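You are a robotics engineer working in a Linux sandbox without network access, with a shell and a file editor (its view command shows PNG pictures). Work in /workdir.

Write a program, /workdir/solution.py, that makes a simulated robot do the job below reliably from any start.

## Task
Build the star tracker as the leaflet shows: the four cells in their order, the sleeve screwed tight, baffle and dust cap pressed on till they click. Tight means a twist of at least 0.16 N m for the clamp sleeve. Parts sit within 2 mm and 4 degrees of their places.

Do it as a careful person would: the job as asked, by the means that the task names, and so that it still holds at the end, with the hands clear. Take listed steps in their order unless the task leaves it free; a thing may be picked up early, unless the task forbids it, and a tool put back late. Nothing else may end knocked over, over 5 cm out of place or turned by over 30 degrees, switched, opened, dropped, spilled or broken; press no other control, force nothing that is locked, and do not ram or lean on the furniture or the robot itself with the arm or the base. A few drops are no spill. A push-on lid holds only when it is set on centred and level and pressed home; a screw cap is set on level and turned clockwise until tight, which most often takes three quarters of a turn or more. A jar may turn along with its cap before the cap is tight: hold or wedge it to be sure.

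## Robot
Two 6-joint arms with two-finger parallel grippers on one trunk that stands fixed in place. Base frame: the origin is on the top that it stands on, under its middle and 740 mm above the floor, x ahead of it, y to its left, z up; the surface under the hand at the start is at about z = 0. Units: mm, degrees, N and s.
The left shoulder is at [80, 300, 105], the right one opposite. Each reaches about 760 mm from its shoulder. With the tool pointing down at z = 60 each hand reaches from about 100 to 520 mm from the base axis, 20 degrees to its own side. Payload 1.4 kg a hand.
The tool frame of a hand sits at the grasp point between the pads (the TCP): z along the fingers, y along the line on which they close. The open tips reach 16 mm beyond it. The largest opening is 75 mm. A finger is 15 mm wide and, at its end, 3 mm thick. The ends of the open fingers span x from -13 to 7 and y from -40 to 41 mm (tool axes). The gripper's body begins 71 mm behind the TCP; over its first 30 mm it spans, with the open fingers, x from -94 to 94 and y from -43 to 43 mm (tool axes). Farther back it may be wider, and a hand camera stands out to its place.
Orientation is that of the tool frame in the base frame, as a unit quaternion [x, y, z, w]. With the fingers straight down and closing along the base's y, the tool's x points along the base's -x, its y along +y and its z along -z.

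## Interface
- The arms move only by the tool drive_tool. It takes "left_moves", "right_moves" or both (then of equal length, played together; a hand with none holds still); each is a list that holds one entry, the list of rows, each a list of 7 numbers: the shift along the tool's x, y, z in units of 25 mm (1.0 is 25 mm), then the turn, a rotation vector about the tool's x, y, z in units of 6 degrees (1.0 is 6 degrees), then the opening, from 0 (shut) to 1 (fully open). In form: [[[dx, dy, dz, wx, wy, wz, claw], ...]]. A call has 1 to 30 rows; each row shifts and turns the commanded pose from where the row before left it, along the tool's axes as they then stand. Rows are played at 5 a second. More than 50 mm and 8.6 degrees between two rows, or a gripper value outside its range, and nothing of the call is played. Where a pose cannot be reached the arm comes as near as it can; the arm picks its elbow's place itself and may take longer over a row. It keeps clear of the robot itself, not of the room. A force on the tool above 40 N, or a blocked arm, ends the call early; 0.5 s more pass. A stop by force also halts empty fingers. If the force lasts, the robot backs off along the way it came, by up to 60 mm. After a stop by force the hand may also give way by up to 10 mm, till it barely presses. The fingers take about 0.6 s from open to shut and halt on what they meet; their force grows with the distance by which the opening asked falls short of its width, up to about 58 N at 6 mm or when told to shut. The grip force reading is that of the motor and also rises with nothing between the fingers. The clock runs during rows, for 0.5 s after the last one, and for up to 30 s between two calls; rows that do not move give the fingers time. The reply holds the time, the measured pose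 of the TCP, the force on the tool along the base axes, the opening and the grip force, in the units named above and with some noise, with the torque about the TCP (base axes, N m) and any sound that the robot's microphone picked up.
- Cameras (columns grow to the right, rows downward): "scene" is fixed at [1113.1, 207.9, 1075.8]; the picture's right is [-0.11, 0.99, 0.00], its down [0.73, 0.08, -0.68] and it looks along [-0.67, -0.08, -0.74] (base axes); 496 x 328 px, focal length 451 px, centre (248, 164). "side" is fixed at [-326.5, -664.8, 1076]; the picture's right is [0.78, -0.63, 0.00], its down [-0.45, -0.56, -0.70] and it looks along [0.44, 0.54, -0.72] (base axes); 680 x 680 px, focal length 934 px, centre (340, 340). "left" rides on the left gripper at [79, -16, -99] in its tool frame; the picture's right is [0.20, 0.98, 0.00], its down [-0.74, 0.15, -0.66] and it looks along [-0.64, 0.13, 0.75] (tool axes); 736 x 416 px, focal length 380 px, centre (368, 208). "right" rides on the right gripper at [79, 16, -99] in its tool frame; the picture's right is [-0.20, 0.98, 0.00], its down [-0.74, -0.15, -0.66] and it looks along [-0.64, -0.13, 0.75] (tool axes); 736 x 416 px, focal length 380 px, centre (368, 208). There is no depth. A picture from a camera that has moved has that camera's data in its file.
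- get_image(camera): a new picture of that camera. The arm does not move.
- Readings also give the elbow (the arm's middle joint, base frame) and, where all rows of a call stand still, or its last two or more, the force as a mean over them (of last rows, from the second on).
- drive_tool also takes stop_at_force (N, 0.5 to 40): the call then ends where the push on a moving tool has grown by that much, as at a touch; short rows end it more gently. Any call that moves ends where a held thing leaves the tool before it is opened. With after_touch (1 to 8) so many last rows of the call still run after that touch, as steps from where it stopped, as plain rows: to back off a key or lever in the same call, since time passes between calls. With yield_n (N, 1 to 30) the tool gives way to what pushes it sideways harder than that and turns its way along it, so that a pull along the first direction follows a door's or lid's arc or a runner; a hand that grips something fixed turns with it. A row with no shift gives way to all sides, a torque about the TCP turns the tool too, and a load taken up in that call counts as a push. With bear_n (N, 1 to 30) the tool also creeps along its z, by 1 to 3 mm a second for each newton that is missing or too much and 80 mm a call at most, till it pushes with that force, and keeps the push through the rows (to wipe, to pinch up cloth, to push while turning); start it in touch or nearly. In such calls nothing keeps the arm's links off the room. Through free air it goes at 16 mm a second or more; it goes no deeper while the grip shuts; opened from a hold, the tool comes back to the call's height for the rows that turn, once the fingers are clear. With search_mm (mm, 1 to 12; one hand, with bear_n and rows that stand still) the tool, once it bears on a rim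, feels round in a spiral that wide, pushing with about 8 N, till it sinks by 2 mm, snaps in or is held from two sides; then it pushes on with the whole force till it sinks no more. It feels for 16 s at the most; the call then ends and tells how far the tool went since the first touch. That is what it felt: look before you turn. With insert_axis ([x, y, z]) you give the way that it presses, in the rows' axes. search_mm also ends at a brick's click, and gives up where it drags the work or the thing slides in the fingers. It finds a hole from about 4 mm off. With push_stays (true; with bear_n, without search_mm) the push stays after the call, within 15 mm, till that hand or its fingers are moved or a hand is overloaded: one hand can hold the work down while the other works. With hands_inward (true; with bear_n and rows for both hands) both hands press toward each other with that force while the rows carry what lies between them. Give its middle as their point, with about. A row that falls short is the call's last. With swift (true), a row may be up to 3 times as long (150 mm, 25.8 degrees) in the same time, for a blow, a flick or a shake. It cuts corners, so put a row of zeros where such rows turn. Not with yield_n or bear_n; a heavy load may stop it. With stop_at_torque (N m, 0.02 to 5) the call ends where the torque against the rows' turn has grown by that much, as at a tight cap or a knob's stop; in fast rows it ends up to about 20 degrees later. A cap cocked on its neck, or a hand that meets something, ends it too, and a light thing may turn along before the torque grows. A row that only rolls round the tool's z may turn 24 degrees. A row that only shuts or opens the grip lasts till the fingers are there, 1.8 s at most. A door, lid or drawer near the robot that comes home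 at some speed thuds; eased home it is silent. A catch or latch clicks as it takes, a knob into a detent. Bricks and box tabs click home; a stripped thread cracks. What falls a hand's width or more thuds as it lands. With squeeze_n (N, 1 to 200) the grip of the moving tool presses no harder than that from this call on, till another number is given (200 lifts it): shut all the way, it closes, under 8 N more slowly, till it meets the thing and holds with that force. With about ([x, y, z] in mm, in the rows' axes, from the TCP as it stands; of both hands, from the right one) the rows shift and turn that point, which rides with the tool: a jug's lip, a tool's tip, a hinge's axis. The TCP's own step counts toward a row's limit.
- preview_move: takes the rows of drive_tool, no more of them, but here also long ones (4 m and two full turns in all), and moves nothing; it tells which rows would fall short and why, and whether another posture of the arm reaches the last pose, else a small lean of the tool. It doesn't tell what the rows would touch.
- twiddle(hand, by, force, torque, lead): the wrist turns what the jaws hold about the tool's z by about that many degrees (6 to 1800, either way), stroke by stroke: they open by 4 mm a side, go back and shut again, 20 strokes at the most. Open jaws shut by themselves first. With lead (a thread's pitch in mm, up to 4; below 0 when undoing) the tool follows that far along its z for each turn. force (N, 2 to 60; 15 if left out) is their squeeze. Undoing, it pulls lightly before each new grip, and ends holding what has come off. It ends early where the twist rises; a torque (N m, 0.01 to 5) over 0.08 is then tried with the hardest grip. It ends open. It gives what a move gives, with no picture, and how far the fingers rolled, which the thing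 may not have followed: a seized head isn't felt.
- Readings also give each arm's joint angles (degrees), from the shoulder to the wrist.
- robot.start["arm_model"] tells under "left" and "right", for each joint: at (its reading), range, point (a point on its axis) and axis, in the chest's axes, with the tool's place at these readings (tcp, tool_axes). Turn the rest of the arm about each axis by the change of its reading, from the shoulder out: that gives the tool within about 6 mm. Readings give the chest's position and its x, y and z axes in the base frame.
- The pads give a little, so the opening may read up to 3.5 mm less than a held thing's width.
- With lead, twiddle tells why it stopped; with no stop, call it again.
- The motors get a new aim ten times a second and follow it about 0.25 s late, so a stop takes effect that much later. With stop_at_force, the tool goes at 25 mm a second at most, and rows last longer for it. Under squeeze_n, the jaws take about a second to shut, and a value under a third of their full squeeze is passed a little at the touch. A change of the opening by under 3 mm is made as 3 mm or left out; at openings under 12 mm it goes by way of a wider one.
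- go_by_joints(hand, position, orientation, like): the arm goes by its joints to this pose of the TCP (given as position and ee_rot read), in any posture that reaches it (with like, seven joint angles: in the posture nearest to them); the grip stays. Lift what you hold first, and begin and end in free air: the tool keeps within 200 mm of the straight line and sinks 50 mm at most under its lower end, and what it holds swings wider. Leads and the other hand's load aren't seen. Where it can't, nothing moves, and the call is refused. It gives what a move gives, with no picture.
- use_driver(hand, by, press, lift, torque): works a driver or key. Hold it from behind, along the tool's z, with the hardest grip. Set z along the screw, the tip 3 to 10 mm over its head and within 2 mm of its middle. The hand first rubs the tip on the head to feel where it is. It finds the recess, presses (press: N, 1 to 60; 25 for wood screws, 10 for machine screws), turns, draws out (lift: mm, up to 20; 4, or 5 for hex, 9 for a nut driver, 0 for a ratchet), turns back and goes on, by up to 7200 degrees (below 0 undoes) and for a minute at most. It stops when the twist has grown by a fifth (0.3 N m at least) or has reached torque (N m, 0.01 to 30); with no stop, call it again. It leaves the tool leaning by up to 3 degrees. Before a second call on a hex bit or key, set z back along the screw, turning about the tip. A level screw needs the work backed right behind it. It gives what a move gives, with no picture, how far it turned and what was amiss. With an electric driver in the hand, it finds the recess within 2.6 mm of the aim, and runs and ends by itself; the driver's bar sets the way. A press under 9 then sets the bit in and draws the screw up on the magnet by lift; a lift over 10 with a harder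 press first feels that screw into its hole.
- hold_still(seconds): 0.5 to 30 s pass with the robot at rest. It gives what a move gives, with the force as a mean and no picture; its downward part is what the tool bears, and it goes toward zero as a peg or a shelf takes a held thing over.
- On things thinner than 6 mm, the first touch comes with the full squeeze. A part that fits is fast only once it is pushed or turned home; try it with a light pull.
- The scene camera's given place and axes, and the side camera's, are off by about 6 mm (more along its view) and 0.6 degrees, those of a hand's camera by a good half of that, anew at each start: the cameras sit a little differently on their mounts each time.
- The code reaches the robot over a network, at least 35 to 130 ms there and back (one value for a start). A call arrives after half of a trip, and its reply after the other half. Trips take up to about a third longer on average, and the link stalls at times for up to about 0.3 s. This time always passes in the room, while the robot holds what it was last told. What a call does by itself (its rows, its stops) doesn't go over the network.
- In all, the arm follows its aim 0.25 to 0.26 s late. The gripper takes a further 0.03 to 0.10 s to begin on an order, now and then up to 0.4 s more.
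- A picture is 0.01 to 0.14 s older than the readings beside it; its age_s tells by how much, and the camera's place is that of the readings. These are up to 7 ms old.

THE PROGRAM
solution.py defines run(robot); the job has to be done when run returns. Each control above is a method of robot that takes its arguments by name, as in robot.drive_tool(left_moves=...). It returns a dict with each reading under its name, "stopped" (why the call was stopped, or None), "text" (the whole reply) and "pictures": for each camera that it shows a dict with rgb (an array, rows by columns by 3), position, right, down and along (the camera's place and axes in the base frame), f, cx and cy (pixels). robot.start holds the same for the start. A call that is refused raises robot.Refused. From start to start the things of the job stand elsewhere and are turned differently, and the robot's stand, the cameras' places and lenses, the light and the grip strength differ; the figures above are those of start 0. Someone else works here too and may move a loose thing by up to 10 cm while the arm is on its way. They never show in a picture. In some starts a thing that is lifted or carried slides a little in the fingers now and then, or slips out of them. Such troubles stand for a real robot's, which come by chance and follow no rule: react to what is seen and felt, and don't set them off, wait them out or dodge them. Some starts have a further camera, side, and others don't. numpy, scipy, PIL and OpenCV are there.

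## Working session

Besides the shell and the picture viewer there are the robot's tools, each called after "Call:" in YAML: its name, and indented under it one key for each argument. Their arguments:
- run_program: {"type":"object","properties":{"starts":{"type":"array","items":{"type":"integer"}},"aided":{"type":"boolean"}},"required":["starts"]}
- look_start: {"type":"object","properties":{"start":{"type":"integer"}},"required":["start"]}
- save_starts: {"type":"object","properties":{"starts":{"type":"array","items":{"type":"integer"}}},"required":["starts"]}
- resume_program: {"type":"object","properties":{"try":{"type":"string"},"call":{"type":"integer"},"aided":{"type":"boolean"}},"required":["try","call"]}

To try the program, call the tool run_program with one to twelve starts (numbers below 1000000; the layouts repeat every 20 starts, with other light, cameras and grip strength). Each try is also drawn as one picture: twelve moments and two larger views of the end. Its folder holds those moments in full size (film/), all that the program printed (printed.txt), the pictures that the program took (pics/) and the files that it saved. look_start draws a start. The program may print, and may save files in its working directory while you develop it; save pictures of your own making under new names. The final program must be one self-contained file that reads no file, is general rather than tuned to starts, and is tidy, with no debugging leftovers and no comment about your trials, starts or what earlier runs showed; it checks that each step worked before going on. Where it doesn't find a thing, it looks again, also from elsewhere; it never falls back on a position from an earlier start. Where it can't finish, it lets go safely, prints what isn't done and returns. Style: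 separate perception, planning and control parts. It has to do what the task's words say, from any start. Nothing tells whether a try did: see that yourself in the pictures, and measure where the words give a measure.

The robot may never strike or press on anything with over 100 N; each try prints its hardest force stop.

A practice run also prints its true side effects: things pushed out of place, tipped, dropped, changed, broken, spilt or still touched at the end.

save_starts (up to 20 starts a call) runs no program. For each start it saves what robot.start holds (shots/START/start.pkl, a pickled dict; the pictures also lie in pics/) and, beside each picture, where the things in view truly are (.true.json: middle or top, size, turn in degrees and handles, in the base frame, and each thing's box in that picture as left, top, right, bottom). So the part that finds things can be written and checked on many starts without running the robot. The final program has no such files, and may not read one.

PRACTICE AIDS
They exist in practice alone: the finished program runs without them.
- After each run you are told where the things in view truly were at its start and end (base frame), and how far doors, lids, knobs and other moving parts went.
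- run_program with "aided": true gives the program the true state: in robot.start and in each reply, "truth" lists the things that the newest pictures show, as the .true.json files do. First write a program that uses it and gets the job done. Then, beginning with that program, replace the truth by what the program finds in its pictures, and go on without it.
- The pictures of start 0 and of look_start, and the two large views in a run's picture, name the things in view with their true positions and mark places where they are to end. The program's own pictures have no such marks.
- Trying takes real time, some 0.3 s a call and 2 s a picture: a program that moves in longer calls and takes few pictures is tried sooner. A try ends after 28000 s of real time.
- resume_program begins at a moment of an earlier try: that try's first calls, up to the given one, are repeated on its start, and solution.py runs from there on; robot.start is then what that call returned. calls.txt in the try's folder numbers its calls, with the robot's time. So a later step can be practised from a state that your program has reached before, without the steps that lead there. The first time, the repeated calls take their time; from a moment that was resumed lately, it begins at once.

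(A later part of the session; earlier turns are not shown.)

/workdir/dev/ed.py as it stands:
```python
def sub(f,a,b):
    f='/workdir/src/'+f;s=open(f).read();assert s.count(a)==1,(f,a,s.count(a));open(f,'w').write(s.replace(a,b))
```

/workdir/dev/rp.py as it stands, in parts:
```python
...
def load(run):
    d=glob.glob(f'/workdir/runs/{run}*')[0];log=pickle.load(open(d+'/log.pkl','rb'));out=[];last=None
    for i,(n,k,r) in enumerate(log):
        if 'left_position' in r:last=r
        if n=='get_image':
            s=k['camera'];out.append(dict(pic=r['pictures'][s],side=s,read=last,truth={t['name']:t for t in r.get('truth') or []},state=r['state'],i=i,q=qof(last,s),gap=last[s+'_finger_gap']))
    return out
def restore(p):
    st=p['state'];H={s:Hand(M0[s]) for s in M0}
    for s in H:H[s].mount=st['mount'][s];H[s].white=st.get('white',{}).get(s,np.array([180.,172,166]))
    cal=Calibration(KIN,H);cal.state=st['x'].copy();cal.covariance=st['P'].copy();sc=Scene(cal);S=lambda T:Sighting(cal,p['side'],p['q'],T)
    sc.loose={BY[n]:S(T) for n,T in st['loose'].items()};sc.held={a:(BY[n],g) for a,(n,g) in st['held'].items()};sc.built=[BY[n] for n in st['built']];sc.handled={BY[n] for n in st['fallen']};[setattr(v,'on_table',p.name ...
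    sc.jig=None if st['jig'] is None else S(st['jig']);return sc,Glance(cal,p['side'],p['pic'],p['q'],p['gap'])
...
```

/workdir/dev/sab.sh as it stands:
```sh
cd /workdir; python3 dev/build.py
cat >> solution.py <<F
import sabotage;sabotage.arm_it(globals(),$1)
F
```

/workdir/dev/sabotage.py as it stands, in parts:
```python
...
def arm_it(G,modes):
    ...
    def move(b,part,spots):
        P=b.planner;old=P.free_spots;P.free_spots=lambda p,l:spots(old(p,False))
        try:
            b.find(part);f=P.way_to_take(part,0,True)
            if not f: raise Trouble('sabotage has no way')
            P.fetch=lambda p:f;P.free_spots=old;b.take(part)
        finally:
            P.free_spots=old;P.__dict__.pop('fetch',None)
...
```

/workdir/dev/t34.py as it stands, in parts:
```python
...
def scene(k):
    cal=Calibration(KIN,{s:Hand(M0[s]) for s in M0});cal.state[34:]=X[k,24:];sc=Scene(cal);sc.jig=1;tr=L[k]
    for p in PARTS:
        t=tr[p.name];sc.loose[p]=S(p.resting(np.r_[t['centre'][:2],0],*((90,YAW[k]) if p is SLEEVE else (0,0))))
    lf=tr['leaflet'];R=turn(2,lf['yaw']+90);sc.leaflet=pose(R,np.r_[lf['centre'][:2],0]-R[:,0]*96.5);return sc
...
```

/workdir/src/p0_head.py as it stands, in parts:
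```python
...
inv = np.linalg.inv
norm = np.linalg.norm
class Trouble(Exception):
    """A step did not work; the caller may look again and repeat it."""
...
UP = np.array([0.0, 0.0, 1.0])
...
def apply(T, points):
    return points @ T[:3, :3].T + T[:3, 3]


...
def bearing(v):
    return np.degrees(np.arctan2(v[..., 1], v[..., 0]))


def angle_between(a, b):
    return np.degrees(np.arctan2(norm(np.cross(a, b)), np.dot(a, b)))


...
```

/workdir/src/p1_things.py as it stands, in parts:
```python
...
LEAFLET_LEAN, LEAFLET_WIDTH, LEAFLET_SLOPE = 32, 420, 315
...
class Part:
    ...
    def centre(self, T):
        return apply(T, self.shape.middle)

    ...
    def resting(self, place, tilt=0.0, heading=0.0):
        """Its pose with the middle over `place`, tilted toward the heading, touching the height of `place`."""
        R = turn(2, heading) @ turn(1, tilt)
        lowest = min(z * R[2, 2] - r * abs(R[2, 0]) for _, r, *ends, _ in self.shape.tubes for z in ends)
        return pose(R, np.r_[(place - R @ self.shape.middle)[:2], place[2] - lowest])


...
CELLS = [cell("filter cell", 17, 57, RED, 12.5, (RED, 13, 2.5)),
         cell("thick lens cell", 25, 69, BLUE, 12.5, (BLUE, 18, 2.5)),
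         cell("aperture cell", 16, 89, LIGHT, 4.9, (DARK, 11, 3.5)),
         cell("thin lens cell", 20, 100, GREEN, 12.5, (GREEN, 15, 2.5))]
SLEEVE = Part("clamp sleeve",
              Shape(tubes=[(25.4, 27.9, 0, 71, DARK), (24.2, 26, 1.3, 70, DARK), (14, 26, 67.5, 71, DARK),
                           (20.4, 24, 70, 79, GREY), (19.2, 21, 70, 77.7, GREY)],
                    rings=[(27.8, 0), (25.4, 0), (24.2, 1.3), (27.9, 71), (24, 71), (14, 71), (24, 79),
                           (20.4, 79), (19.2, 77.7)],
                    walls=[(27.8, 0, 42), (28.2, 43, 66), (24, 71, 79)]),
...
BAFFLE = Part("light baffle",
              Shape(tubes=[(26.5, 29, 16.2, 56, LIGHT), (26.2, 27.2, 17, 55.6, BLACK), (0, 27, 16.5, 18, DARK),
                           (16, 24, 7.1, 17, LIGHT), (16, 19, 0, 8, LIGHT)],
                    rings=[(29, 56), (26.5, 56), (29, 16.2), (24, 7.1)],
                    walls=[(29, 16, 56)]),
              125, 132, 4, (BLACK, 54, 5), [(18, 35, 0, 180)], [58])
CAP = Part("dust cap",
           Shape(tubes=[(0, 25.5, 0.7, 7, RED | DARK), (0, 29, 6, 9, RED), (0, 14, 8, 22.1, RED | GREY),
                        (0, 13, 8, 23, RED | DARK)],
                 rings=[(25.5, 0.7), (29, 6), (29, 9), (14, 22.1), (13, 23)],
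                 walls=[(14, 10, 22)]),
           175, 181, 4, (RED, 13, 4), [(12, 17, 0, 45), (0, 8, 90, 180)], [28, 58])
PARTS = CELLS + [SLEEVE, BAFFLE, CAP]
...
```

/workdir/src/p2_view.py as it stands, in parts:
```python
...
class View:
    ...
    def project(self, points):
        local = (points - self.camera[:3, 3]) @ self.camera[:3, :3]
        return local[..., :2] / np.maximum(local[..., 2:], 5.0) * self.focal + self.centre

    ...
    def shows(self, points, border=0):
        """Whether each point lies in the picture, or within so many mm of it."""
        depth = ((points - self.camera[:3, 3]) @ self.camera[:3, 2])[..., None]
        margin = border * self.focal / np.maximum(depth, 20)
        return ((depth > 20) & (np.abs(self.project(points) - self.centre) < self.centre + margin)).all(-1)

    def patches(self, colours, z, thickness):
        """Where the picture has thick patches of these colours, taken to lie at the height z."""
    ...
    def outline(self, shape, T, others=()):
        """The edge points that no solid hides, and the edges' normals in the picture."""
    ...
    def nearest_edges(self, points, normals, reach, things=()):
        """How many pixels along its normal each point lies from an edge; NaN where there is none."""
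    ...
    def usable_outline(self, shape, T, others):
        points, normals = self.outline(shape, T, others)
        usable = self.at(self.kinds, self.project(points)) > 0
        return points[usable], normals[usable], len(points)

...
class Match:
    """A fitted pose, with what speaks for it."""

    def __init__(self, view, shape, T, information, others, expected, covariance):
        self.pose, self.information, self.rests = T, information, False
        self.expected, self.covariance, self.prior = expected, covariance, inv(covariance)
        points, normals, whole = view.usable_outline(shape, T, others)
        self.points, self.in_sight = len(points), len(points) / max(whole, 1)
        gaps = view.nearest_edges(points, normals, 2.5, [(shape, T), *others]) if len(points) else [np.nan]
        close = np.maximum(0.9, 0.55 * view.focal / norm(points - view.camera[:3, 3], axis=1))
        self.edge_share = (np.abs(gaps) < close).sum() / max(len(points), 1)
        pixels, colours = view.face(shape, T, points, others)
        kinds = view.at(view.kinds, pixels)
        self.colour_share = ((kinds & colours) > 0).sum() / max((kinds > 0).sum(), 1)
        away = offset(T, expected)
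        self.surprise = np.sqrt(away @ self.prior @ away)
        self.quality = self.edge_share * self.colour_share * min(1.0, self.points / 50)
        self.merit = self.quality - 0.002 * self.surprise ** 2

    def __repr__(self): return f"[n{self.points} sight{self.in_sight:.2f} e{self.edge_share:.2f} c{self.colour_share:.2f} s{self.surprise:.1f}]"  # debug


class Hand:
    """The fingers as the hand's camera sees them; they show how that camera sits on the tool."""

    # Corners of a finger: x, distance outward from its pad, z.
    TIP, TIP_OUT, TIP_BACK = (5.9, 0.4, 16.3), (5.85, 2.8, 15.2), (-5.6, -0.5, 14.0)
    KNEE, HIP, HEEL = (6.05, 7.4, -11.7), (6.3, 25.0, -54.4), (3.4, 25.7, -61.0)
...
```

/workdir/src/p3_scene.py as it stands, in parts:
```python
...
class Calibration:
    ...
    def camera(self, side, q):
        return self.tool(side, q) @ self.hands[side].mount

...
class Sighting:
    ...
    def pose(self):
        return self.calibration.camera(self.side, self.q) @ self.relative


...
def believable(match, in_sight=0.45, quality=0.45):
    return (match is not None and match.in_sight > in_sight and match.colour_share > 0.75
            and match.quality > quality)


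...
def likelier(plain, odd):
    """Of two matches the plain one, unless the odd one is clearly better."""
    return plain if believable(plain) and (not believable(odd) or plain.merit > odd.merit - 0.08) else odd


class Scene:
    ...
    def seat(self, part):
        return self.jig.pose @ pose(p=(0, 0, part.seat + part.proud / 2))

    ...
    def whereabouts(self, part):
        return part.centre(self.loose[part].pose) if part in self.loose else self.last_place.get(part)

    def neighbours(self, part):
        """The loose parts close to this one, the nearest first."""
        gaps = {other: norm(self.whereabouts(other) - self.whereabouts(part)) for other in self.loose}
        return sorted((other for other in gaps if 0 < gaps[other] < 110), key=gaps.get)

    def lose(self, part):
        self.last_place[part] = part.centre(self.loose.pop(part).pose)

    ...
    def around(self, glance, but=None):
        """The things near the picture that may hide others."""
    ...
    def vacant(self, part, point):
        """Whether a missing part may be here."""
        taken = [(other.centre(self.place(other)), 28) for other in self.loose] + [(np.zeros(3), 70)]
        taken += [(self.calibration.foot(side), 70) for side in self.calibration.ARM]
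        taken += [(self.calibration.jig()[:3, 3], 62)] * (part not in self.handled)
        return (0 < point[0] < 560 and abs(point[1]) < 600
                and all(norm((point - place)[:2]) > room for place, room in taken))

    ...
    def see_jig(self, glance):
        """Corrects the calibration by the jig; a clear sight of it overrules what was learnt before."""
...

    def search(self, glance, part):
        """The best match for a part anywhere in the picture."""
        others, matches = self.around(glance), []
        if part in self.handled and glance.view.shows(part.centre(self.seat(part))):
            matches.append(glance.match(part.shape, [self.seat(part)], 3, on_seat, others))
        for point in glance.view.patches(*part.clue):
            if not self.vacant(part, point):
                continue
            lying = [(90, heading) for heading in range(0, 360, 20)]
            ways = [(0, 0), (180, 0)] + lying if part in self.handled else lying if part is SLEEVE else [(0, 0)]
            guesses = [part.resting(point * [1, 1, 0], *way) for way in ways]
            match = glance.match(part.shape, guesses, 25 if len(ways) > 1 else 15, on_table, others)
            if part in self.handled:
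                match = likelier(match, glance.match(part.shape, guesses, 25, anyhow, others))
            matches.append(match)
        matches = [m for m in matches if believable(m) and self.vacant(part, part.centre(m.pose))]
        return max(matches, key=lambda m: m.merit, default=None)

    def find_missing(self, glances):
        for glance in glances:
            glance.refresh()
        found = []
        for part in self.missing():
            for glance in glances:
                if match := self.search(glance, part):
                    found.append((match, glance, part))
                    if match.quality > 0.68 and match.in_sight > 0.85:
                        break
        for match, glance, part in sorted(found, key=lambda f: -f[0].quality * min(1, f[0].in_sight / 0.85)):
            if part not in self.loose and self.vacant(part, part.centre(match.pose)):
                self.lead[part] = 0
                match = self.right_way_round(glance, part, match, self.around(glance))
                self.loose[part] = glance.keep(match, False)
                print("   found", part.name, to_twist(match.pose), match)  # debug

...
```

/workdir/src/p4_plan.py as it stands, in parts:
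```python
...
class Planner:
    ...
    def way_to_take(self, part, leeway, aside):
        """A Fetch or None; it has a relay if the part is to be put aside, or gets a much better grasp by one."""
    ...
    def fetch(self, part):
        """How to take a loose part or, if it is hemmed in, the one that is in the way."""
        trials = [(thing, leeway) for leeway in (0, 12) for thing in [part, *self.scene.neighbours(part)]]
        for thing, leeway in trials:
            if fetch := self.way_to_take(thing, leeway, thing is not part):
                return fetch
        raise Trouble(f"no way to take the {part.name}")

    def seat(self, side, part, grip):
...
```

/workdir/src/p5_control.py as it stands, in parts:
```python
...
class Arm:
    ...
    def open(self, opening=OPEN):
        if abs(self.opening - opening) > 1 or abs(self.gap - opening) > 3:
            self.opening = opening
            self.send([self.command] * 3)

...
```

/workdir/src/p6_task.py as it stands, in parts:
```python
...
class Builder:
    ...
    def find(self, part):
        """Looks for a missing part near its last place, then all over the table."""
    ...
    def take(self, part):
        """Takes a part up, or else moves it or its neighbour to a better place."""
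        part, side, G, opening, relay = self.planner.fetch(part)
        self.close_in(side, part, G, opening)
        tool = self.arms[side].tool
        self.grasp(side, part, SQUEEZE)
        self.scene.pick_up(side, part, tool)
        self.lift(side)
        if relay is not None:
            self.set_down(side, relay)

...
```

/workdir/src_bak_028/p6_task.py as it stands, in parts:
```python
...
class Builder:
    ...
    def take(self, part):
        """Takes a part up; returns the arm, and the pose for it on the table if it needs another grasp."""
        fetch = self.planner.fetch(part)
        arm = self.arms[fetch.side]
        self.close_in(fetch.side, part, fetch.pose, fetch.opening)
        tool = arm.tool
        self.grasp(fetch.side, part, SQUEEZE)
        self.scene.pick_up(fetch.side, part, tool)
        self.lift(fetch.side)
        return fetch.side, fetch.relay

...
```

View /workdir/dev/v/a.png

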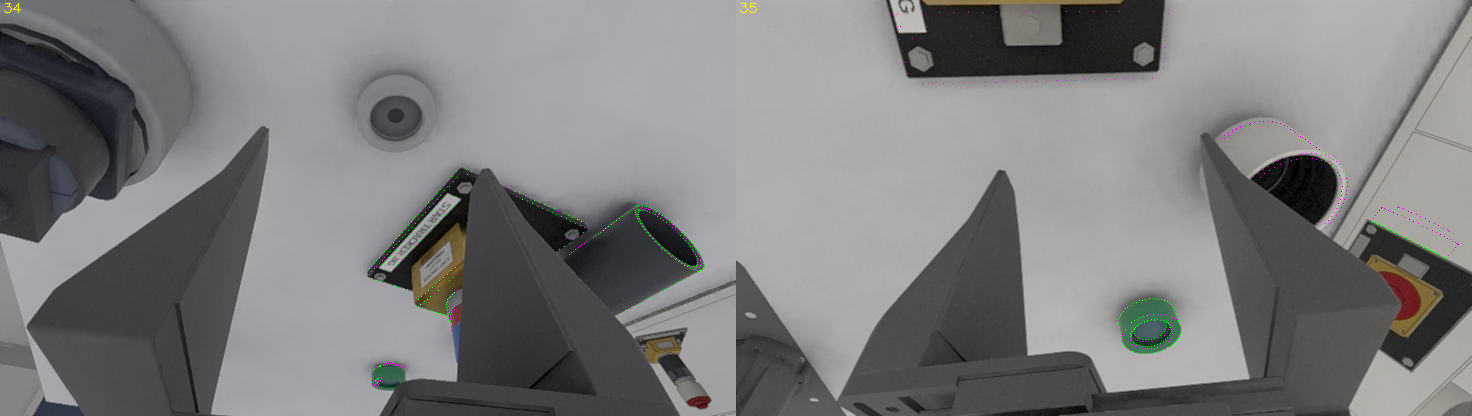

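```bash
cd /workdir/dev; export OMP_NUM_THREADS=1 OPENBLAS_NUM_THREADS=1
python3 - <<'E'
from ed import sub
f='p3_scene.py'
sub(f,'''        matches = [m for m in matches if believable(m) and self.vacant(part, part.centre(m.pose))]
        return max(matches, key=lambda m: m.merit, default=None)
''','''        matches = [m for m in matches if believable(m) and self.vacant(part, part.centre(m.pose))
                   and m.points > 0.45 * len(glance.view.outline(part.shape, m.pose)[0])]
        return max(matches, key=clarity, default=None)
''')
sub(f,'''        """Whether a missing part may be here."""
''','''        """Whether a missing part may be here; what seems to lie behind the leaflet's edge is printed on it."""
        if self.leaflet is not None:
            behind, across, _ = apply(inv(self.leaflet), point)
            if behind > 0 and abs(across) < LEAFLET_WIDTH / 2 + behind:
                return False
''')
f='p4_plan.py'
sub(f,'''        """How to take a loose part or, if it is hemmed in, the one that is in the way."""
        trials = [(thing, leeway) for leeway in (0, 12) for thing in [part, *self.scene.neighbours(part)]]
        for thing, leeway in trials:
            if fetch := self.way_to_take(thing, leeway, thing is not part):
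                return fetch
        raise Trouble(f"no way to take the {part.name}")
''','''        """How to take a loose part or, if it is hemmed in, the one that is in the way; None if neither works."""
        for leeway in (0, 12):
            for thing in [part, *self.scene.neighbours(part)]:
                if fetch := self.way_to_take(thing, leeway, thing is not part):
                    return fetch
''')
f='p6_task.py'
sub(f,'''        part, side, G, opening, relay = self.planner.fetch(part)
''','''        fetch = self.planner.fetch(part)
        if not fetch:
            self.scene.lose(part)
            raise Trouble(f"no way to take the {part.name}")
        part, side, G, opening, relay = fetch
''')
s=open('sabotage.py').read()
s=s.replace("b.find(part);f=P.way_to_take(part,0,True)\n","b.find(part);P.at_seat=lambda s,p,g:(np.zeros(len(g)),None)\n            try: f=P.way_to_take(part,0,True)\n            finally: del P.at_seat\n")
open('sabotage.py','w').write(s)
E
python3 rp.py 031_start93 "[34,35]" 1 None 2 | cut -c1-200; grep -B22 -A12 'TROUBLE the light baffle is not seen' ../runs/031_start90/out.txt | grep -v ' jig ' | cut -c1-170
```

```text
pic 34
   jig [n218 sight0.38 e0.86 c0.94 s1.8]
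   ends clamp sleeve [n220 sight0.77 e0.77 c1.00 s0.8] [n282 sight0.87 e0.37 c1.00 s0.4] 0.41
   found aperture cell [154.3  56.   -0.2   0.1   0.    0. ] [n204 sight1.00 e0.81 c1.00 s0.3]
pic 35
   loose aperture cell [n195 sight1.00 e0.05 c0.75 s0.4] False
   lost aperture cell [n195 sight1.00 e0.05 c0.75 s0.4]
   ends aperture cell [n128 sight1.00 e0.54 c1.00 s2.0] [n99 sight1.00 e0.11 c0.96 s0.2] 0.42
   found aperture cell [ 243.  -113.7   22.8  -79.9   78.6   61. ] [n128 sight1.00 e0.54 c1.00 s2.0]
SABDONE
== light baffle 0 807.6
fetch light baffle (np.float64(4.727842409801111), 'right', np.int64(36)) 0
   angle 77 75.0 [  0.5  17.8 110.2  53.4  12.6  92.8]
  pic 88 call 487 right
   ends light baffle [n155 sight1.00 e0.79 c0.99 s0.8] [n235 sight1.00 e0.23 c0.96 s0.3] 0.98
  pic 89 call 489 right
  pic 90 call 494 right
     TRUE light baffle [389.0, -217.0, 73.0] tilt 90 z [37.0, 108.0]
   held [n86 sight0.57 e0.88 c0.89 s0.3]
   slide 0.3
route right 3.0 2 463 448
  pic 91 call 496 right
     TRUE light baffle [277.0, 19.0, 175.0] tilt 2 z [146.0, 204.0]
   held [n87 sight0.57 e0.69 c0.82 s0.2]
   miss 135.5 [-3.2 -2.1 11.5] 1.6 grip [  27.7   -0.1    7.6   -0.1 -102.9    0.1]
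  pic 92 call 502 right
     TRUE light baffle [279.0, 20.0, 162.0] tilt 1 z [133.0, 191.0]
   held [n86 sight0.57 e0.47 c0.75 s0.3]
   slid? [n115 sight0.82 e0.41 c0.91 s2.8]
TROUBLE the light baffle is not seen in the hand
At the light baffle: the light baffle is not seen in the hand.
== light baffle 1 834.1
  pic 93 call 504 right
     TRUE light baffle [279.0, 21.0, 182.0] tilt 2 z [153.0, 211.0]
   held [n86 sight0.57 e0.63 c0.82 s0.4]
   slide 0.4
route right 3.0 1 91 86
  pic 94 call 506 right
     TRUE light baffle [279.0, 22.0, 182.0] tilt 0 z [153.0, 210.0]
   held [n86 sight0.57 e0.66 c0.80 s0.3]
```

```bash
cd /workdir/dev; export OMP_NUM_THREADS=1 OPENBLAS_NUM_THREADS=1
cat > t64.py <<'E'
from rp import *
import io,contextlib,random
random.seed(int(sys.argv[1]));t0=time.time();out=[]
runs=sorted(d.split('/')[-1] for d in glob.glob('/workdir/runs/02[67]_*')+glob.glob('/workdir/runs/031_*'))[int(sys.argv[1])::2];random.shuffle(runs)
def even(view,shape,T,others):
    p,n,_=view.usable_outline(shape,T,others);g=view.nearest_edges(p,n,2.5,[(shape,T),*others]);ok=np.abs(g)<np.maximum(.9,.55*view.focal/norm(p-view.camera[:3,3],axis=1))
    b=(bearing(n)%180//30).astype(int);c=np.bincount(b,minlength=6);return np.mean((np.bincount(b,ok,6)/np.maximum(c,1))[c>2])
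for run in runs:
    P=load(run);known={}
    for p in P: known.update(p['truth']);p['known']=dict(known)
    t1=time.time();idx=list(range(10,len(P)));random.shuffle(idx)
    for i in idx:
        if time.time()-t1>34:break
        sc,g=restore(P[i])
        if sc.held: continue
        with contextlib.redirect_stdout(io.StringIO()): sc.see_jig(g)
        for part in (CELLS[2],BAFFLE,SLEEVE,random.choice([CELLS[0],CELLS[1],CELLS[3],CAP])):
            old=sc.loose.pop(part,None);sc.handled.add(part);sc.seat=lambda p:pose(p=(0,0,5000))
            m=sc.search(g,part)
            if m:
                t=P[i]['known'].get(part.name);d=norm(part.centre(m.pose)-t['centre']) if t else 999
                out.append((run,i,part.name,d,m.points,m.in_sight,m.edge_share,m.colour_share,even(g.view,part.shape,m.pose,sc.around(g)),angle_between(m.pose[:3,2],UP),t and t['tilt'],m.rests,part.centre(m.pose)))
            else: out.append((run,i,part.name,None))
            if old: sc.loose[part]=old
    if time.time()-t0>500:break
pickle.dump(out,open(f'/tmp/fp{sys.argv[1]}.pkl','wb'))
E
(timeout 570 python3 t64.py 0 > /tmp/a0.txt 2>&1 &  timeout 570 python3 t64.py 1 > /tmp/a1.txt 2>&1; wait); tail -3 /tmp/a[01].txt; python3 - <<'E'
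import pickle,numpy as np
np.set_printoptions(precision=2,suppress=True)
O=sum((pickle.load(open(f'/tmp/fp{i}.pkl','rb')) for i in(0,1)),[]);print(len(O)//4)
for nm in sorted({o[2] for o in O}):
    T=np.array([o[4:9] for o in O if o[2]==nm and o[3] is not None and o[3]<25]);F=[o for o in O if o[2]==nm and o[3] is not None and o[3]>=25]
    print(nm,len(T),'true pct5/25',np.percentile(T,[5,25],axis=0).round(2).tolist() if len(T) else '','false',len(F))
    for o in F[:14]:print('    ',o[0][-2:],o[1],round(o[3]),np.array(o[4:9]),round(o[9]),o[11],o[12].round())
E
```

```text
50
aperture cell 5 true pct5/25 [[196.4, 1.0, 0.91, 0.99, 0.91], [202.0, 1.0, 0.92, 1.0, 0.91]] false 30
     68 33 107 [125.     1.     0.56   1.     0.17] 108 False [262.  93.  20.]
     68 58 117 [87.    1.    0.99  1.    0.99] 90 True [364.  50.  23.]
     86 65 88 [60.    1.    0.48  0.95  0.34] 90 True [ 272. -132.   23.]
     86 60 228 [108.     0.69   0.81   1.     0.72] 94 False [  66. -210.   21.]
     84 63 702 [158.     1.     0.77   1.     0.65] 9 False [414. 506.  25.]
     84 38 128 [156.     1.     0.51   1.     0.31] 90 True [343. -97.  23.]
     76 16 360 [154.     1.     0.64   1.     0.28] 108 False [341.  -5.  20.]
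     88 36 107 [153.     1.     0.63   1.     0.16] 114 False [270.  94.  20.]
     70 30 271 [99.    1.    0.89  1.    0.78] 90 False [ 405. -206.   16.]
     70 50 120 [98.  1.  1.  1.  1.] 90 True [360.  68.  22.]
     72 41 260 [152.     1.     0.69   1.     0.34] 91 True [336. 162.  23.]
     80 63 126 [154.     1.     0.64   1.     0.33] 90 True [356. 186.  23.]
     80 44 170 [78.    1.    0.53  0.99  0.22] 74 False [130.  87.  26.]
     82 70 431 [121.     0.78   0.81   1.     0.42] 90 True [ 91. 370.  22.]
clamp sleeve 12 true pct5/25 [[157.85, 0.75, 0.69, 0.99, 0.64], [196.25, 0.97, 0.76, 0.99, 0.76]] false 7
     68 58 104 [122.     1.     0.89   1.     0.43] 90 True [362.  18.  28.]
     86 65 483 [124.     0.48   0.7    0.75   0.44] 178 True [245. 301.  58.]
     86 60 76 [182.     1.     0.86   0.9    0.42] 98 False [ 282. -144.   25.]
     70 50 130 [195.     1.     0.8    1.     0.58] 90 True [388.  44.  28.]
     80 63 103 [120.     1.     0.88   1.     0.7 ] 90 False [356. 135.  23.]
     82 70 473 [280.     1.     0.75   1.     0.57] 89 False [ 41. 395.   9.]
     75 76 101 [124.     1.     0.76   0.95   0.59] 90 False [300. -48.  24.]
dust cap 4 true pct5/25 [[99.7, 0.53, 0.76, 0.96, 0.76], [146.5, 0.83, 0.8, 0.97, 0.81]] false 1
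     94 96 294 [92.    1.    0.52  0.89  0.55] 90 False [ 453. -255.   26.]
filter cell 1 true pct5/25 [[216.0, 1.0, 0.93, 0.99, 0.92], [216.0, 1.0, 0.93, 0.99, 0.92]] false 0
light baffle 11 true pct5/25 [[176.5, 0.76, 0.72, 0.94, 0.65], [196.0, 0.85, 0.74, 0.96, 0.75]] false 20
     86 73 279 [82.    0.52  0.51  0.97  0.49] 90 True [ 447. -366.   29.]
     86 60 148 [231.     0.97   0.6    1.     0.13] 98 False [ 350. -199.   26.]
     84 63 517 [185.     0.78   0.57   1.     0.18] 15 False [481. 277.  22.]
     88 36 596 [149.     0.62   0.64   1.     0.51] 11 False [ 81. 415.  20.]
     70 64 442 [139.     0.59   0.58   1.     0.19] 13 False [248. 441.  23.]
     80 63 214 [84.    0.88  0.46  1.    0.39] 90 True [362.  74.  29.]
     82 70 410 [238.     1.     0.58   1.     0.13] 11 False [174. 354.  21.]
     74 69 160 [173.     1.     0.75   1.     0.6 ] 90 True [332.   7.  29.]
     74 66 200 [199.     1.     0.69   0.89   0.31] 90 True [375.  44.  29.]
     66 67 382 [238.     1.     0.58   1.     0.16] 10 False [213. 172.  21.]
     87 40 317 [148.     0.63   0.51   0.98   0.36] 104 False [211. -84.  23.]
     94 96 235 [239.     1.     0.62   1.     0.33] 90 True [ 454. -178.   28.]
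     79 32 458 [118.     0.49   0.48   1.     0.2 ] 9 False [244. 213.  16.]
     77 67 252 [232.     1.     0.66   1.     0.38] 90 True [ 313. -232.   28.]
thick lens cell 0 true pct5/25  false 0
thin lens cell 1 true pct5/25 [[216.0, 1.0, 0.88, 0.98, 0.87], [216.0, 1.0, 0.88, 0.98, 0.87]] false 0tail: option used in invalid context -- 3
```

```bash
cd /workdir/dev; export OMP_NUM_THREADS=1 OPENBLAS_NUM_THREADS=1
cat > t65.py <<'E'
from rp import *
import io,contextlib
ims=[]
for run,i,nm in eval(sys.argv[1]):
    P=load(f'0[23][167]_start{run}');sc,g=restore(P[i]);part=[p for p in PARTS if p.name.startswith(nm)][0]
    with contextlib.redirect_stdout(io.StringIO()): sc.see_jig(g)
    sc.loose.pop(part,None);sc.handled.add(part);sc.seat=lambda p:pose(p=(0,0,5000));m=sc.search(g,part);print(run,i,m)
    if not m: continue
    pts,_,_=g.view.usable_outline(part.shape,m.pose,sc.around(g));im=cv2.resize(g.view.rgb[...,::-1],None,fx=2,fy=2,interpolation=cv2.INTER_CUBIC).copy()
    for x,y in g.view.project(pts)*2+.5: cv2.circle(im,(int(x),int(y)),1,(0,255,0),-1)
    c=(g.view.project(part.centre(m.pose))*2).astype(int);im=cv2.copyMakeBorder(im,200,200,200,200,0);ims.append(im[c[1]+50:c[1]+350,c[0]+20:c[0]+380])
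while len(ims)%4: ims.append(ims[0]*0)
cv2.imwrite('v/a.png',np.vstack([np.hstack(ims[i:i+4]) for i in range(0,len(ims),4)]))
E
python3 t65.py "[(68,58,'ap'),(70,50,'ap'),(86,60,'ap'),(70,30,'ap'),(84,63,'ap'),(80,63,'cl'),(74,69,'li'),(82,70,'cl')]"
```

```text
68 58 [n87 sight1.00 e0.99 c1.00 s2.4]
70 50 [n98 sight1.00 e1.00 c1.00 s2.3]
86 60 [n108 sight0.69 e0.81 c1.00 s1.5]
70 30 [n99 sight1.00 e0.89 c1.00 s3.6]
84 63 [n158 sight1.00 e0.77 c1.00 s3.9]
80 63 [n120 sight1.00 e0.88 c1.00 s1.7]
74 69 [n173 sight1.00 e0.75 c1.00 s2.7]
82 70 [n280 sight1.00 e0.75 c1.00 s3.8]
```

View /workdir/dev/v/a.png

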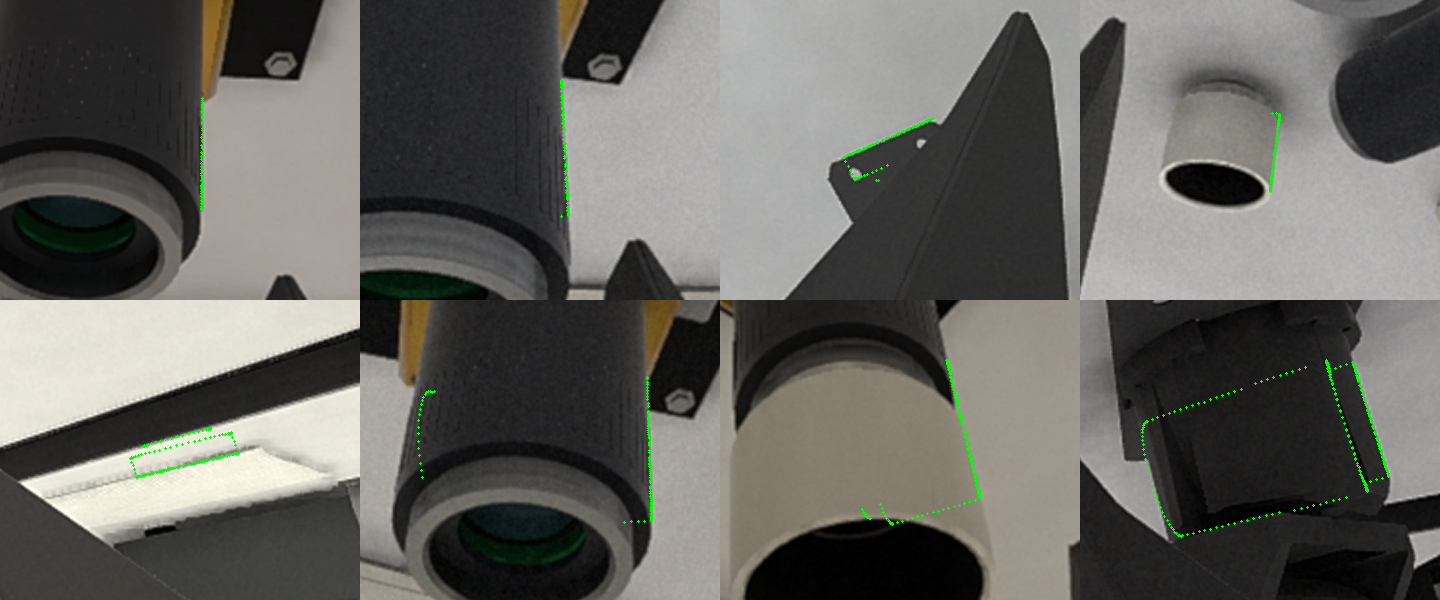

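```bash
cd /workdir/dev; export OMP_NUM_THREADS=1 OPENBLAS_NUM_THREADS=1
python3 - <<'E'
from ed import sub
f='p2_view.py'
sub(f,'''    """A fitted pose, with what speaks for it."""

    def __init__(self, view, shape, T, information, others, expected, covariance):
        self.pose, self.information, self.rests = T, information, False
''','''    """A fitted pose, with what speaks for it; `rests` tells that the thing was taken to rest on the table."""

    def __init__(self, view, shape, T, information, others, expected, covariance):
        self.view, self.shape, self.pose, self.information, self.rests = view, shape, T, information, False
''')
sub(f,'''        self.edge_share = (np.abs(gaps) < close).sum() / max(len(points), 1)
''','''        self.confirmed = points[np.abs(gaps) < close]
        self.edge_share = len(self.confirmed) / max(len(points), 1)
''')
sub(f,'''        self.merit = self.quality - 0.002 * self.surprise ** 2

''','''        self.merit = self.quality - 0.002 * self.surprise ** 2

    def coverage(self):
        """The share of the whole outline, hidden or not, that lies on edges; lines that coincide count once."""
        pixels = self.view.project(self.view.outline(self.shape, self.pose)[0])
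        weights = 1 / (cdist(pixels, pixels) < 6).sum(1)
        confirmed = (cdist(pixels, self.view.project(self.confirmed)) < 0.1).any(1)
        return weights @ confirmed / weights.sum()

''')
sub('p3_scene.py','''        matches = [m for m in matches if believable(m) and self.vacant(part, part.centre(m.pose))
                   and m.points > 0.45 * len(glance.view.outline(part.shape, m.pose)[0])]
        return max(matches, key=clarity, default=None)
''','''        matches = [m for m in matches if believable(m) and self.vacant(part, part.centre(m.pose))]
        return max((m for m in matches if m.coverage() > 0.0), key=Match.coverage, default=None)
''')
s=open('t64.py').read()
s=s.replace("even(g.view,part.shape,m.pose,sc.around(g))","m.coverage()")
s=s.replace("        for part in (CELLS[2],BAFFLE,SLEEVE,random.choice([CELLS[0],CELLS[1],CELLS[3],CAP])):\n","""        vis=[p for p in sc.loose if g.view.shows(sc.whereabouts(p)) and sc.whereabouts(p)[2]<40]
        for part in set(vis+[random.choice([CELLS[2],CELLS[2],BAFFLE,SLEEVE])]):
            if part in sc.loose and part not in vis: continue
""").replace("idx=list(range(10,len(P)))","idx=list(range(10,len(P)-22))")
open('t64.py','w').write(s)
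E
cat > t66.py <<'E'
import pickle,numpy as np
np.set_printoptions(precision=2,suppress=True,linewidth=200)
O=sum((pickle.load(open(f'/tmp/fp{i}.pkl','rb')) for i in(0,1)),[]);print(len(O))
for nm in sorted({o[2] for o in O}):
    T=np.array([o[8] for o in O if o[2]==nm and o[3] is not None and o[3]<25]);F=np.array([o[8] for o in O if o[2]==nm and o[3] is not None and o[3]>=25])
    print(nm,len(T),'true',np.sort(T)[:12],'med',np.median(T).round(2),'\n    false',len(F),np.sort(F)[::-1][:12])
print([(o[0][-2:],o[1],o[2][:2],round(o[8],2)) for o in O if o[3] is not None and o[3]>=25 and o[8]>.42])
E
(timeout 570 python3 t64.py 0 > /tmp/a0.txt 2>&1 &  timeout 570 python3 t64.py 1 > /tmp/a1.txt 2>&1; wait); cat /tmp/a[01].txt | tail -5; python3 t66.py
```

```text
156
aperture cell 19 true [0.59 0.67 0.8  0.85 0.85 0.89 0.89 0.89 0.9  0.9  0.91 0.91] med 0.9 
    false 13 [0.52 0.46 0.45 0.44 0.44 0.42 0.36 0.35 0.33 0.33 0.3  0.24]
clamp sleeve 17 true [0.36 0.47 0.48 0.51 0.54 0.56 0.63 0.66 0.68 0.75 0.88 0.91] med 0.68 
    false 5 [0.49 0.38 0.25 0.17 0.13]
dust cap 16 true [0.28 0.43 0.45 0.46 0.52 0.52 0.56 0.63 0.64 0.74 0.76 0.77] med 0.64 
    false 0 []
filter cell 12 true [0.78 0.87 0.88 0.91 0.92 0.93 0.94 0.94 0.95 0.95 0.98 0.99] med 0.93 
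    false 0 []
light baffle 20 true [0.29 0.33 0.42 0.43 0.52 0.55 0.57 0.57 0.58 0.65 0.69 0.7 ] med 0.67 
    false 5 [0.59 0.57 0.38 0.27 0.26]
thick lens cell 6 true [0.86 0.88 0.9  0.93 0.97 0.97] med 0.92 
    false 0 []
thin lens cell 21 true [0.2  0.33 0.38 0.6  0.74 0.77 0.83 0.84 0.85 0.86 0.88 0.88] med 0.88 
    false 0 []
[('68', 45, 'cl', np.float64(0.49)), ('76', 23, 'li', np.float64(0.57)), ('88', 60, 'ap', np.float64(0.44)), ('72', 18, 'ap', np.float64(0.46)), ('80', 50, 'ap', np.float64(0.52)), ('94', 77, 'ap', np.float64(0.44)), ('75', 12, 'li', np.float64(0.59)), ('69', 47, 'ap', np.float64(0.45))]
```

```bash
cd /workdir/dev; export OMP_NUM_THREADS=1 OPENBLAS_NUM_THREADS=1
python3 - <<'E'
s=open('../src/p3_scene.py').read()
a=s.index('    def search(self');b=s.index('    def find_missing')
s=s[:a]+'''    def search(self, glance, part):
        """The best match for a part anywhere in the picture; once handled, it may have fallen in any way."""
        others, matches, handled = self.around(glance), [], part in self.handled
        if handled and glance.view.shows(part.centre(self.seat(part))):
            seated = glance.match(part.shape, [self.seat(part)], 3, on_seat, others)
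            if believable(seated):
                return seated
        lying = [(90, heading) for heading in range(0, 360, 20)]
        ways = [(0, 0), (180, 0)] + lying if handled else lying if part is SLEEVE else [(0, 0)]
        for point in glance.view.patches(*part.clue):
            if not self.vacant(part, point):
                continue
            guesses = [part.resting(point * [1, 1, 0], *way) for way in ways]
            match = glance.match(part.shape, guesses, 25 if len(ways) > 1 else 15, on_table, others)
            if handled:
                match = likelier(match, glance.match(part.shape, guesses, 25, anyhow, others))
            if (believable(match) and match.coverage() > (0.5 if handled else 0.2)
                    and self.vacant(part, part.centre(match.pose))):
                matches.append(match)
        return max(matches, key=Match.coverage, default=None)

'''+s[b:]
open('../src/p3_scene.py','w').write(s)
E
python3 rp.py 031_start93 "[34,35]" 1 None 2 | cut -c1-200
bash sab.sh "{'cell':['drop','flip','flip','none'],'clamp sleeve':['leaflet','leaflet','drop','flip'],'light baffle':['drop','lying','flip'],'dust cap':['drop','none']}"
```

```text
pic 34
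   jig [n218 sight0.38 e0.86 c0.94 s1.8]
   ends clamp sleeve [n220 sight0.77 e0.77 c1.00 s0.8] [n282 sight0.87 e0.37 c1.00 s0.4] 0.41
   found aperture cell [154.3  56.   -0.2   0.1   0.    0. ] [n204 sight1.00 e0.81 c1.00 s0.3]
pic 35
   loose aperture cell [n195 sight1.00 e0.05 c0.75 s0.4] False
   lost aperture cell [n195 sight1.00 e0.05 c0.75 s0.4]
2020 lines
```

Call:
run_program:
  starts: [90,91,93,95,96,88]
  aided: true

```text
start 90: the program ran to its end; ended at 2549 s after 894 calls; force stops 0; side effects: none; picture: runs/032_start90/film.png
truly, at the start (base frame, mm): filter cell middle [168.0, -189.0, 9.0], turned 29.0 degrees; thick lens cell middle [206.0, 196.0, 13.0], turned 3.0 degrees; aperture cell middle [346.0, 160.0, 8.0], turned -64.0 degrees; thin lens cell middle [163.0, -39.0, 10.0], turned -75.0 degrees; clamp sleeve middle [407.0, -79.0, 28.0], turned 86.0 degrees; light baffle middle [370.0, -193.0, 28.0], turned 67.0 degrees; dust cap middle [327.0, 377.0, 12.0], turned 53.0 degrees; leaflet middle [592.0, 28.0, 133.0], turned -79.0 degrees
truly, at the end (base frame, mm): filter cell middle [280.0, 20.0, 66.0], turned -173.0 degrees; thick lens cell middle [280.0, 19.0, 82.0], turned -13.0 degrees; aperture cell middle [279.0, 20.0, 97.0], turned -86.0 degrees; thin lens cell middle [280.0, 19.0, 110.0], turned -63.0 degrees; clamp sleeve middle [280.0, 20.0, 92.0], turned -67.0 degrees; light baffle middle [337.0, -437.0, 31.0], turned -59.0 degrees; dust cap middle [327.0, 377.0, 12.0], turned 53.0 degrees
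Stopped: the light baffle could not be fitted. Not fitted: light baffle, dust cap.
END 2549.1 calls 895 pics 284 cpu 1254

start 91: the program ran to its end; ended at 1009 s after 617 calls; force stops 0; side effects: none; picture: runs/032_start91/film.png
truly, at the start (base frame, mm): filter cell middle [279.0, -311.0, 9.0], turned 8.0 degrees; thick lens cell middle [181.0, 163.0, 13.0], turned 97.0 degrees; aperture cell middle [370.0, 233.0, 8.0], turned -161.0 degrees; thin lens cell middle [354.0, -208.0, 10.0], turned 5.0 degrees; clamp sleeve middle [436.0, -81.0, 28.0], turned 127.0 degrees; light baffle middle [170.0, -74.0, 28.0], turned 153.0 degrees; dust cap middle [286.0, 276.0, 12.0], turned 14.0 degrees; leaflet middle [618.0, 84.0, 133.0], turned -89.0 degrees
truly, at the end (base frame, mm): filter cell middle [280.0, 20.0, 66.0], turned 72.0 degrees; thick lens cell middle [280.0, 21.0, 82.0], turned 115.0 degrees; aperture cell middle [279.0, 21.0, 97.0], turned 167.0 degrees; thin lens cell middle [279.0, 21.0, 110.0], turned 51.0 degrees; clamp sleeve middle [280.0, 20.0, 92.0], turned 34.0 degrees; light baffle middle [280.0, 20.0, 153.0], turned -169.0 degrees; dust cap middle [280.0, 20.0, 186.0], turned 0.0 degrees
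END 1009.4 calls 618 pics 125 cpu 142

start 93: the program ran to its end; ended at 1087 s after 635 calls; force stops 0; side effects: none; picture: runs/032_start93/film.png
truly, at the start (base frame, mm): filter cell middle [260.0, -329.0, 9.0], turned -55.0 degrees; thick lens cell middle [275.0, 83.0, 13.0], turned 92.0 degrees; aperture cell middle [150.0, 35.0, 8.0], turned 6.0 degrees; thin lens cell middle [347.0, -285.0, 10.0], turned 118.0 degrees; clamp sleeve middle [368.0, 35.0, 28.0], turned 92.0 degrees; light baffle middle [394.0, -151.0, 28.0], turned 101.0 degrees; dust cap middle [343.0, 251.0, 12.0], turned 73.0 degrees; leaflet middle [585.0, -149.0, 133.0], turned -98.0 degrees
truly, at the end (base frame, mm): filter cell middle [280.0, -30.0, 66.0], turned 84.0 degrees; thick lens cell middle [279.0, -30.0, 82.0], turned 92.0 degrees; aperture cell middle [279.0, -30.0, 97.0], turned -25.0 degrees; thin lens cell middle [279.0, -30.0, 110.0], turned -141.0 degrees; clamp sleeve middle [280.0, -30.0, 92.0], turned 152.0 degrees; light baffle middle [243.0, 143.0, 28.0], turned -60.0 degrees; dust cap middle [343.0, 251.0, 12.0], turned 73.0 degrees
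Stopped: the light baffle could not be fitted. Not fitted: light baffle, dust cap.
END 1086.7 calls 636 pics 134 cpu 209

start 95: the program ran to its end; ended at 1034 s after 613 calls; force stops 0; side effects: none; picture: runs/032_start95/film.png
truly, at the start (base frame, mm): filter cell middle [147.0, -199.0, 9.0], turned 100.0 degrees; thick lens cell middle [91.0, 148.0, 13.0], turned -178.0 degrees; aperture cell middle [363.0, -90.0, 8.0], turned 156.0 degrees; thin lens cell middle [107.0, -13.0, 10.0], turned -39.0 degrees; clamp sleeve middle [352.0, 128.0, 28.0], turned -134.0 degrees; light baffle middle [292.0, -177.0, 28.0], turned 97.0 degrees; dust cap middle [245.0, 209.0, 12.0], turned -106.0 degrees; leaflet middle [560.0, -132.0, 133.0], turned -90.0 degrees
truly, at the end (base frame, mm): filter cell middle [230.0, -30.0, 66.0], turned -170.0 degrees; thick lens cell middle [230.0, -31.0, 82.0], turned 70.0 degrees; aperture cell middle [229.0, -31.0, 97.0], turned -156.0 degrees; thin lens cell middle [229.0, -31.0, 110.0], turned 8.0 degrees; clamp sleeve middle [230.0, -30.0, 92.0], turned 68.0 degrees; light baffle middle [230.0, -30.0, 153.0], turned 138.0 degrees; dust cap middle [230.0, -30.0, 186.0], turned -118.0 degrees; leaflet middle [560.0, -132.0, 133.0], turned -90.0 degrees
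END 1033.5 calls 614 pics 118 cpu 159

start 96: the program ran to its end; ended at 1050 s after 639 calls; force stops 0; side effects: none; picture: runs/032_start96/film.png
truly, at the start (base frame, mm): filter cell middle [114.0, -119.0, 9.0], turned -122.0 degrees; thick lens cell middle [292.0, 174.0, 13.0], turned 142.0 degrees; aperture cell middle [222.0, 335.0, 8.0], turned 56.0 degrees; thin lens cell middle [287.0, -209.0, 10.0], turned -69.0 degrees; clamp sleeve middle [444.0, -43.0, 28.0], turned -64.0 degrees; light baffle middle [290.0, -373.0, 28.0], turned -23.0 degrees; dust cap middle [425.0, 166.0, 12.0], turned 135.0 degrees; leaflet middle [606.0, -43.0, 133.0], turned -90.0 degrees
truly, at the end (base frame, mm): filter cell middle [280.0, 20.0, 66.0], turned -108.0 degrees; thick lens cell middle [279.0, 20.0, 82.0], turned 177.0 degrees; aperture cell middle [279.0, 20.0, 97.0], turned -132.0 degrees; thin lens cell middle [279.0, 20.0, 110.0], turned -68.0 degrees; clamp sleeve middle [280.0, 20.0, 92.0], turned -103.0 degrees; light baffle middle [280.0, 20.0, 153.0], turned -132.0 degrees; dust cap middle [280.0, 20.0, 186.0], turned 105.0 degrees
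END 1049.6 calls 640 pics 123 cpu 113

start 88: the program ran to its end; ended at 1203 s after 678 calls; force stops 0; side effects: none; picture: runs/032_start88/film.png
truly, at the start (base frame, mm): filter cell middle [157.0, -86.0, 9.0], turned -26.0 degrees; thick lens cell middle [305.0, 164.0, 13.0], turned 146.0 degrees; aperture cell middle [67.0, 104.0, 8.0], turned 106.0 degrees; thin lens cell middle [227.0, 153.0, 10.0], turned 166.0 degrees; clamp sleeve middle [437.0, -13.0, 28.0], turned 167.0 degrees; light baffle middle [342.0, -121.0, 28.0], turned -145.0 degrees; dust cap middle [254.0, 371.0, 12.0], turned -12.0 degrees; leaflet middle [608.0, -14.0, 133.0], turned -91.0 degrees
truly, at the end (base frame, mm): filter cell middle [280.0, 20.0, 66.0], turned -45.0 degrees; thick lens cell middle [280.0, 20.0, 82.0], turned -163.0 degrees; aperture cell middle [279.0, 21.0, 97.0], turned 36.0 degrees; thin lens cell middle [279.0, 21.0, 110.0], turned 153.0 degrees; clamp sleeve middle [280.0, 20.0, 92.0], turned -157.0 degrees; light baffle middle [280.0, 20.0, 153.0], turned -123.0 degrees; dust cap middle [280.0, 20.0, 186.0], turned -118.0 degrees
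END 1202.9 calls 679 pics 139 cpu 254
```

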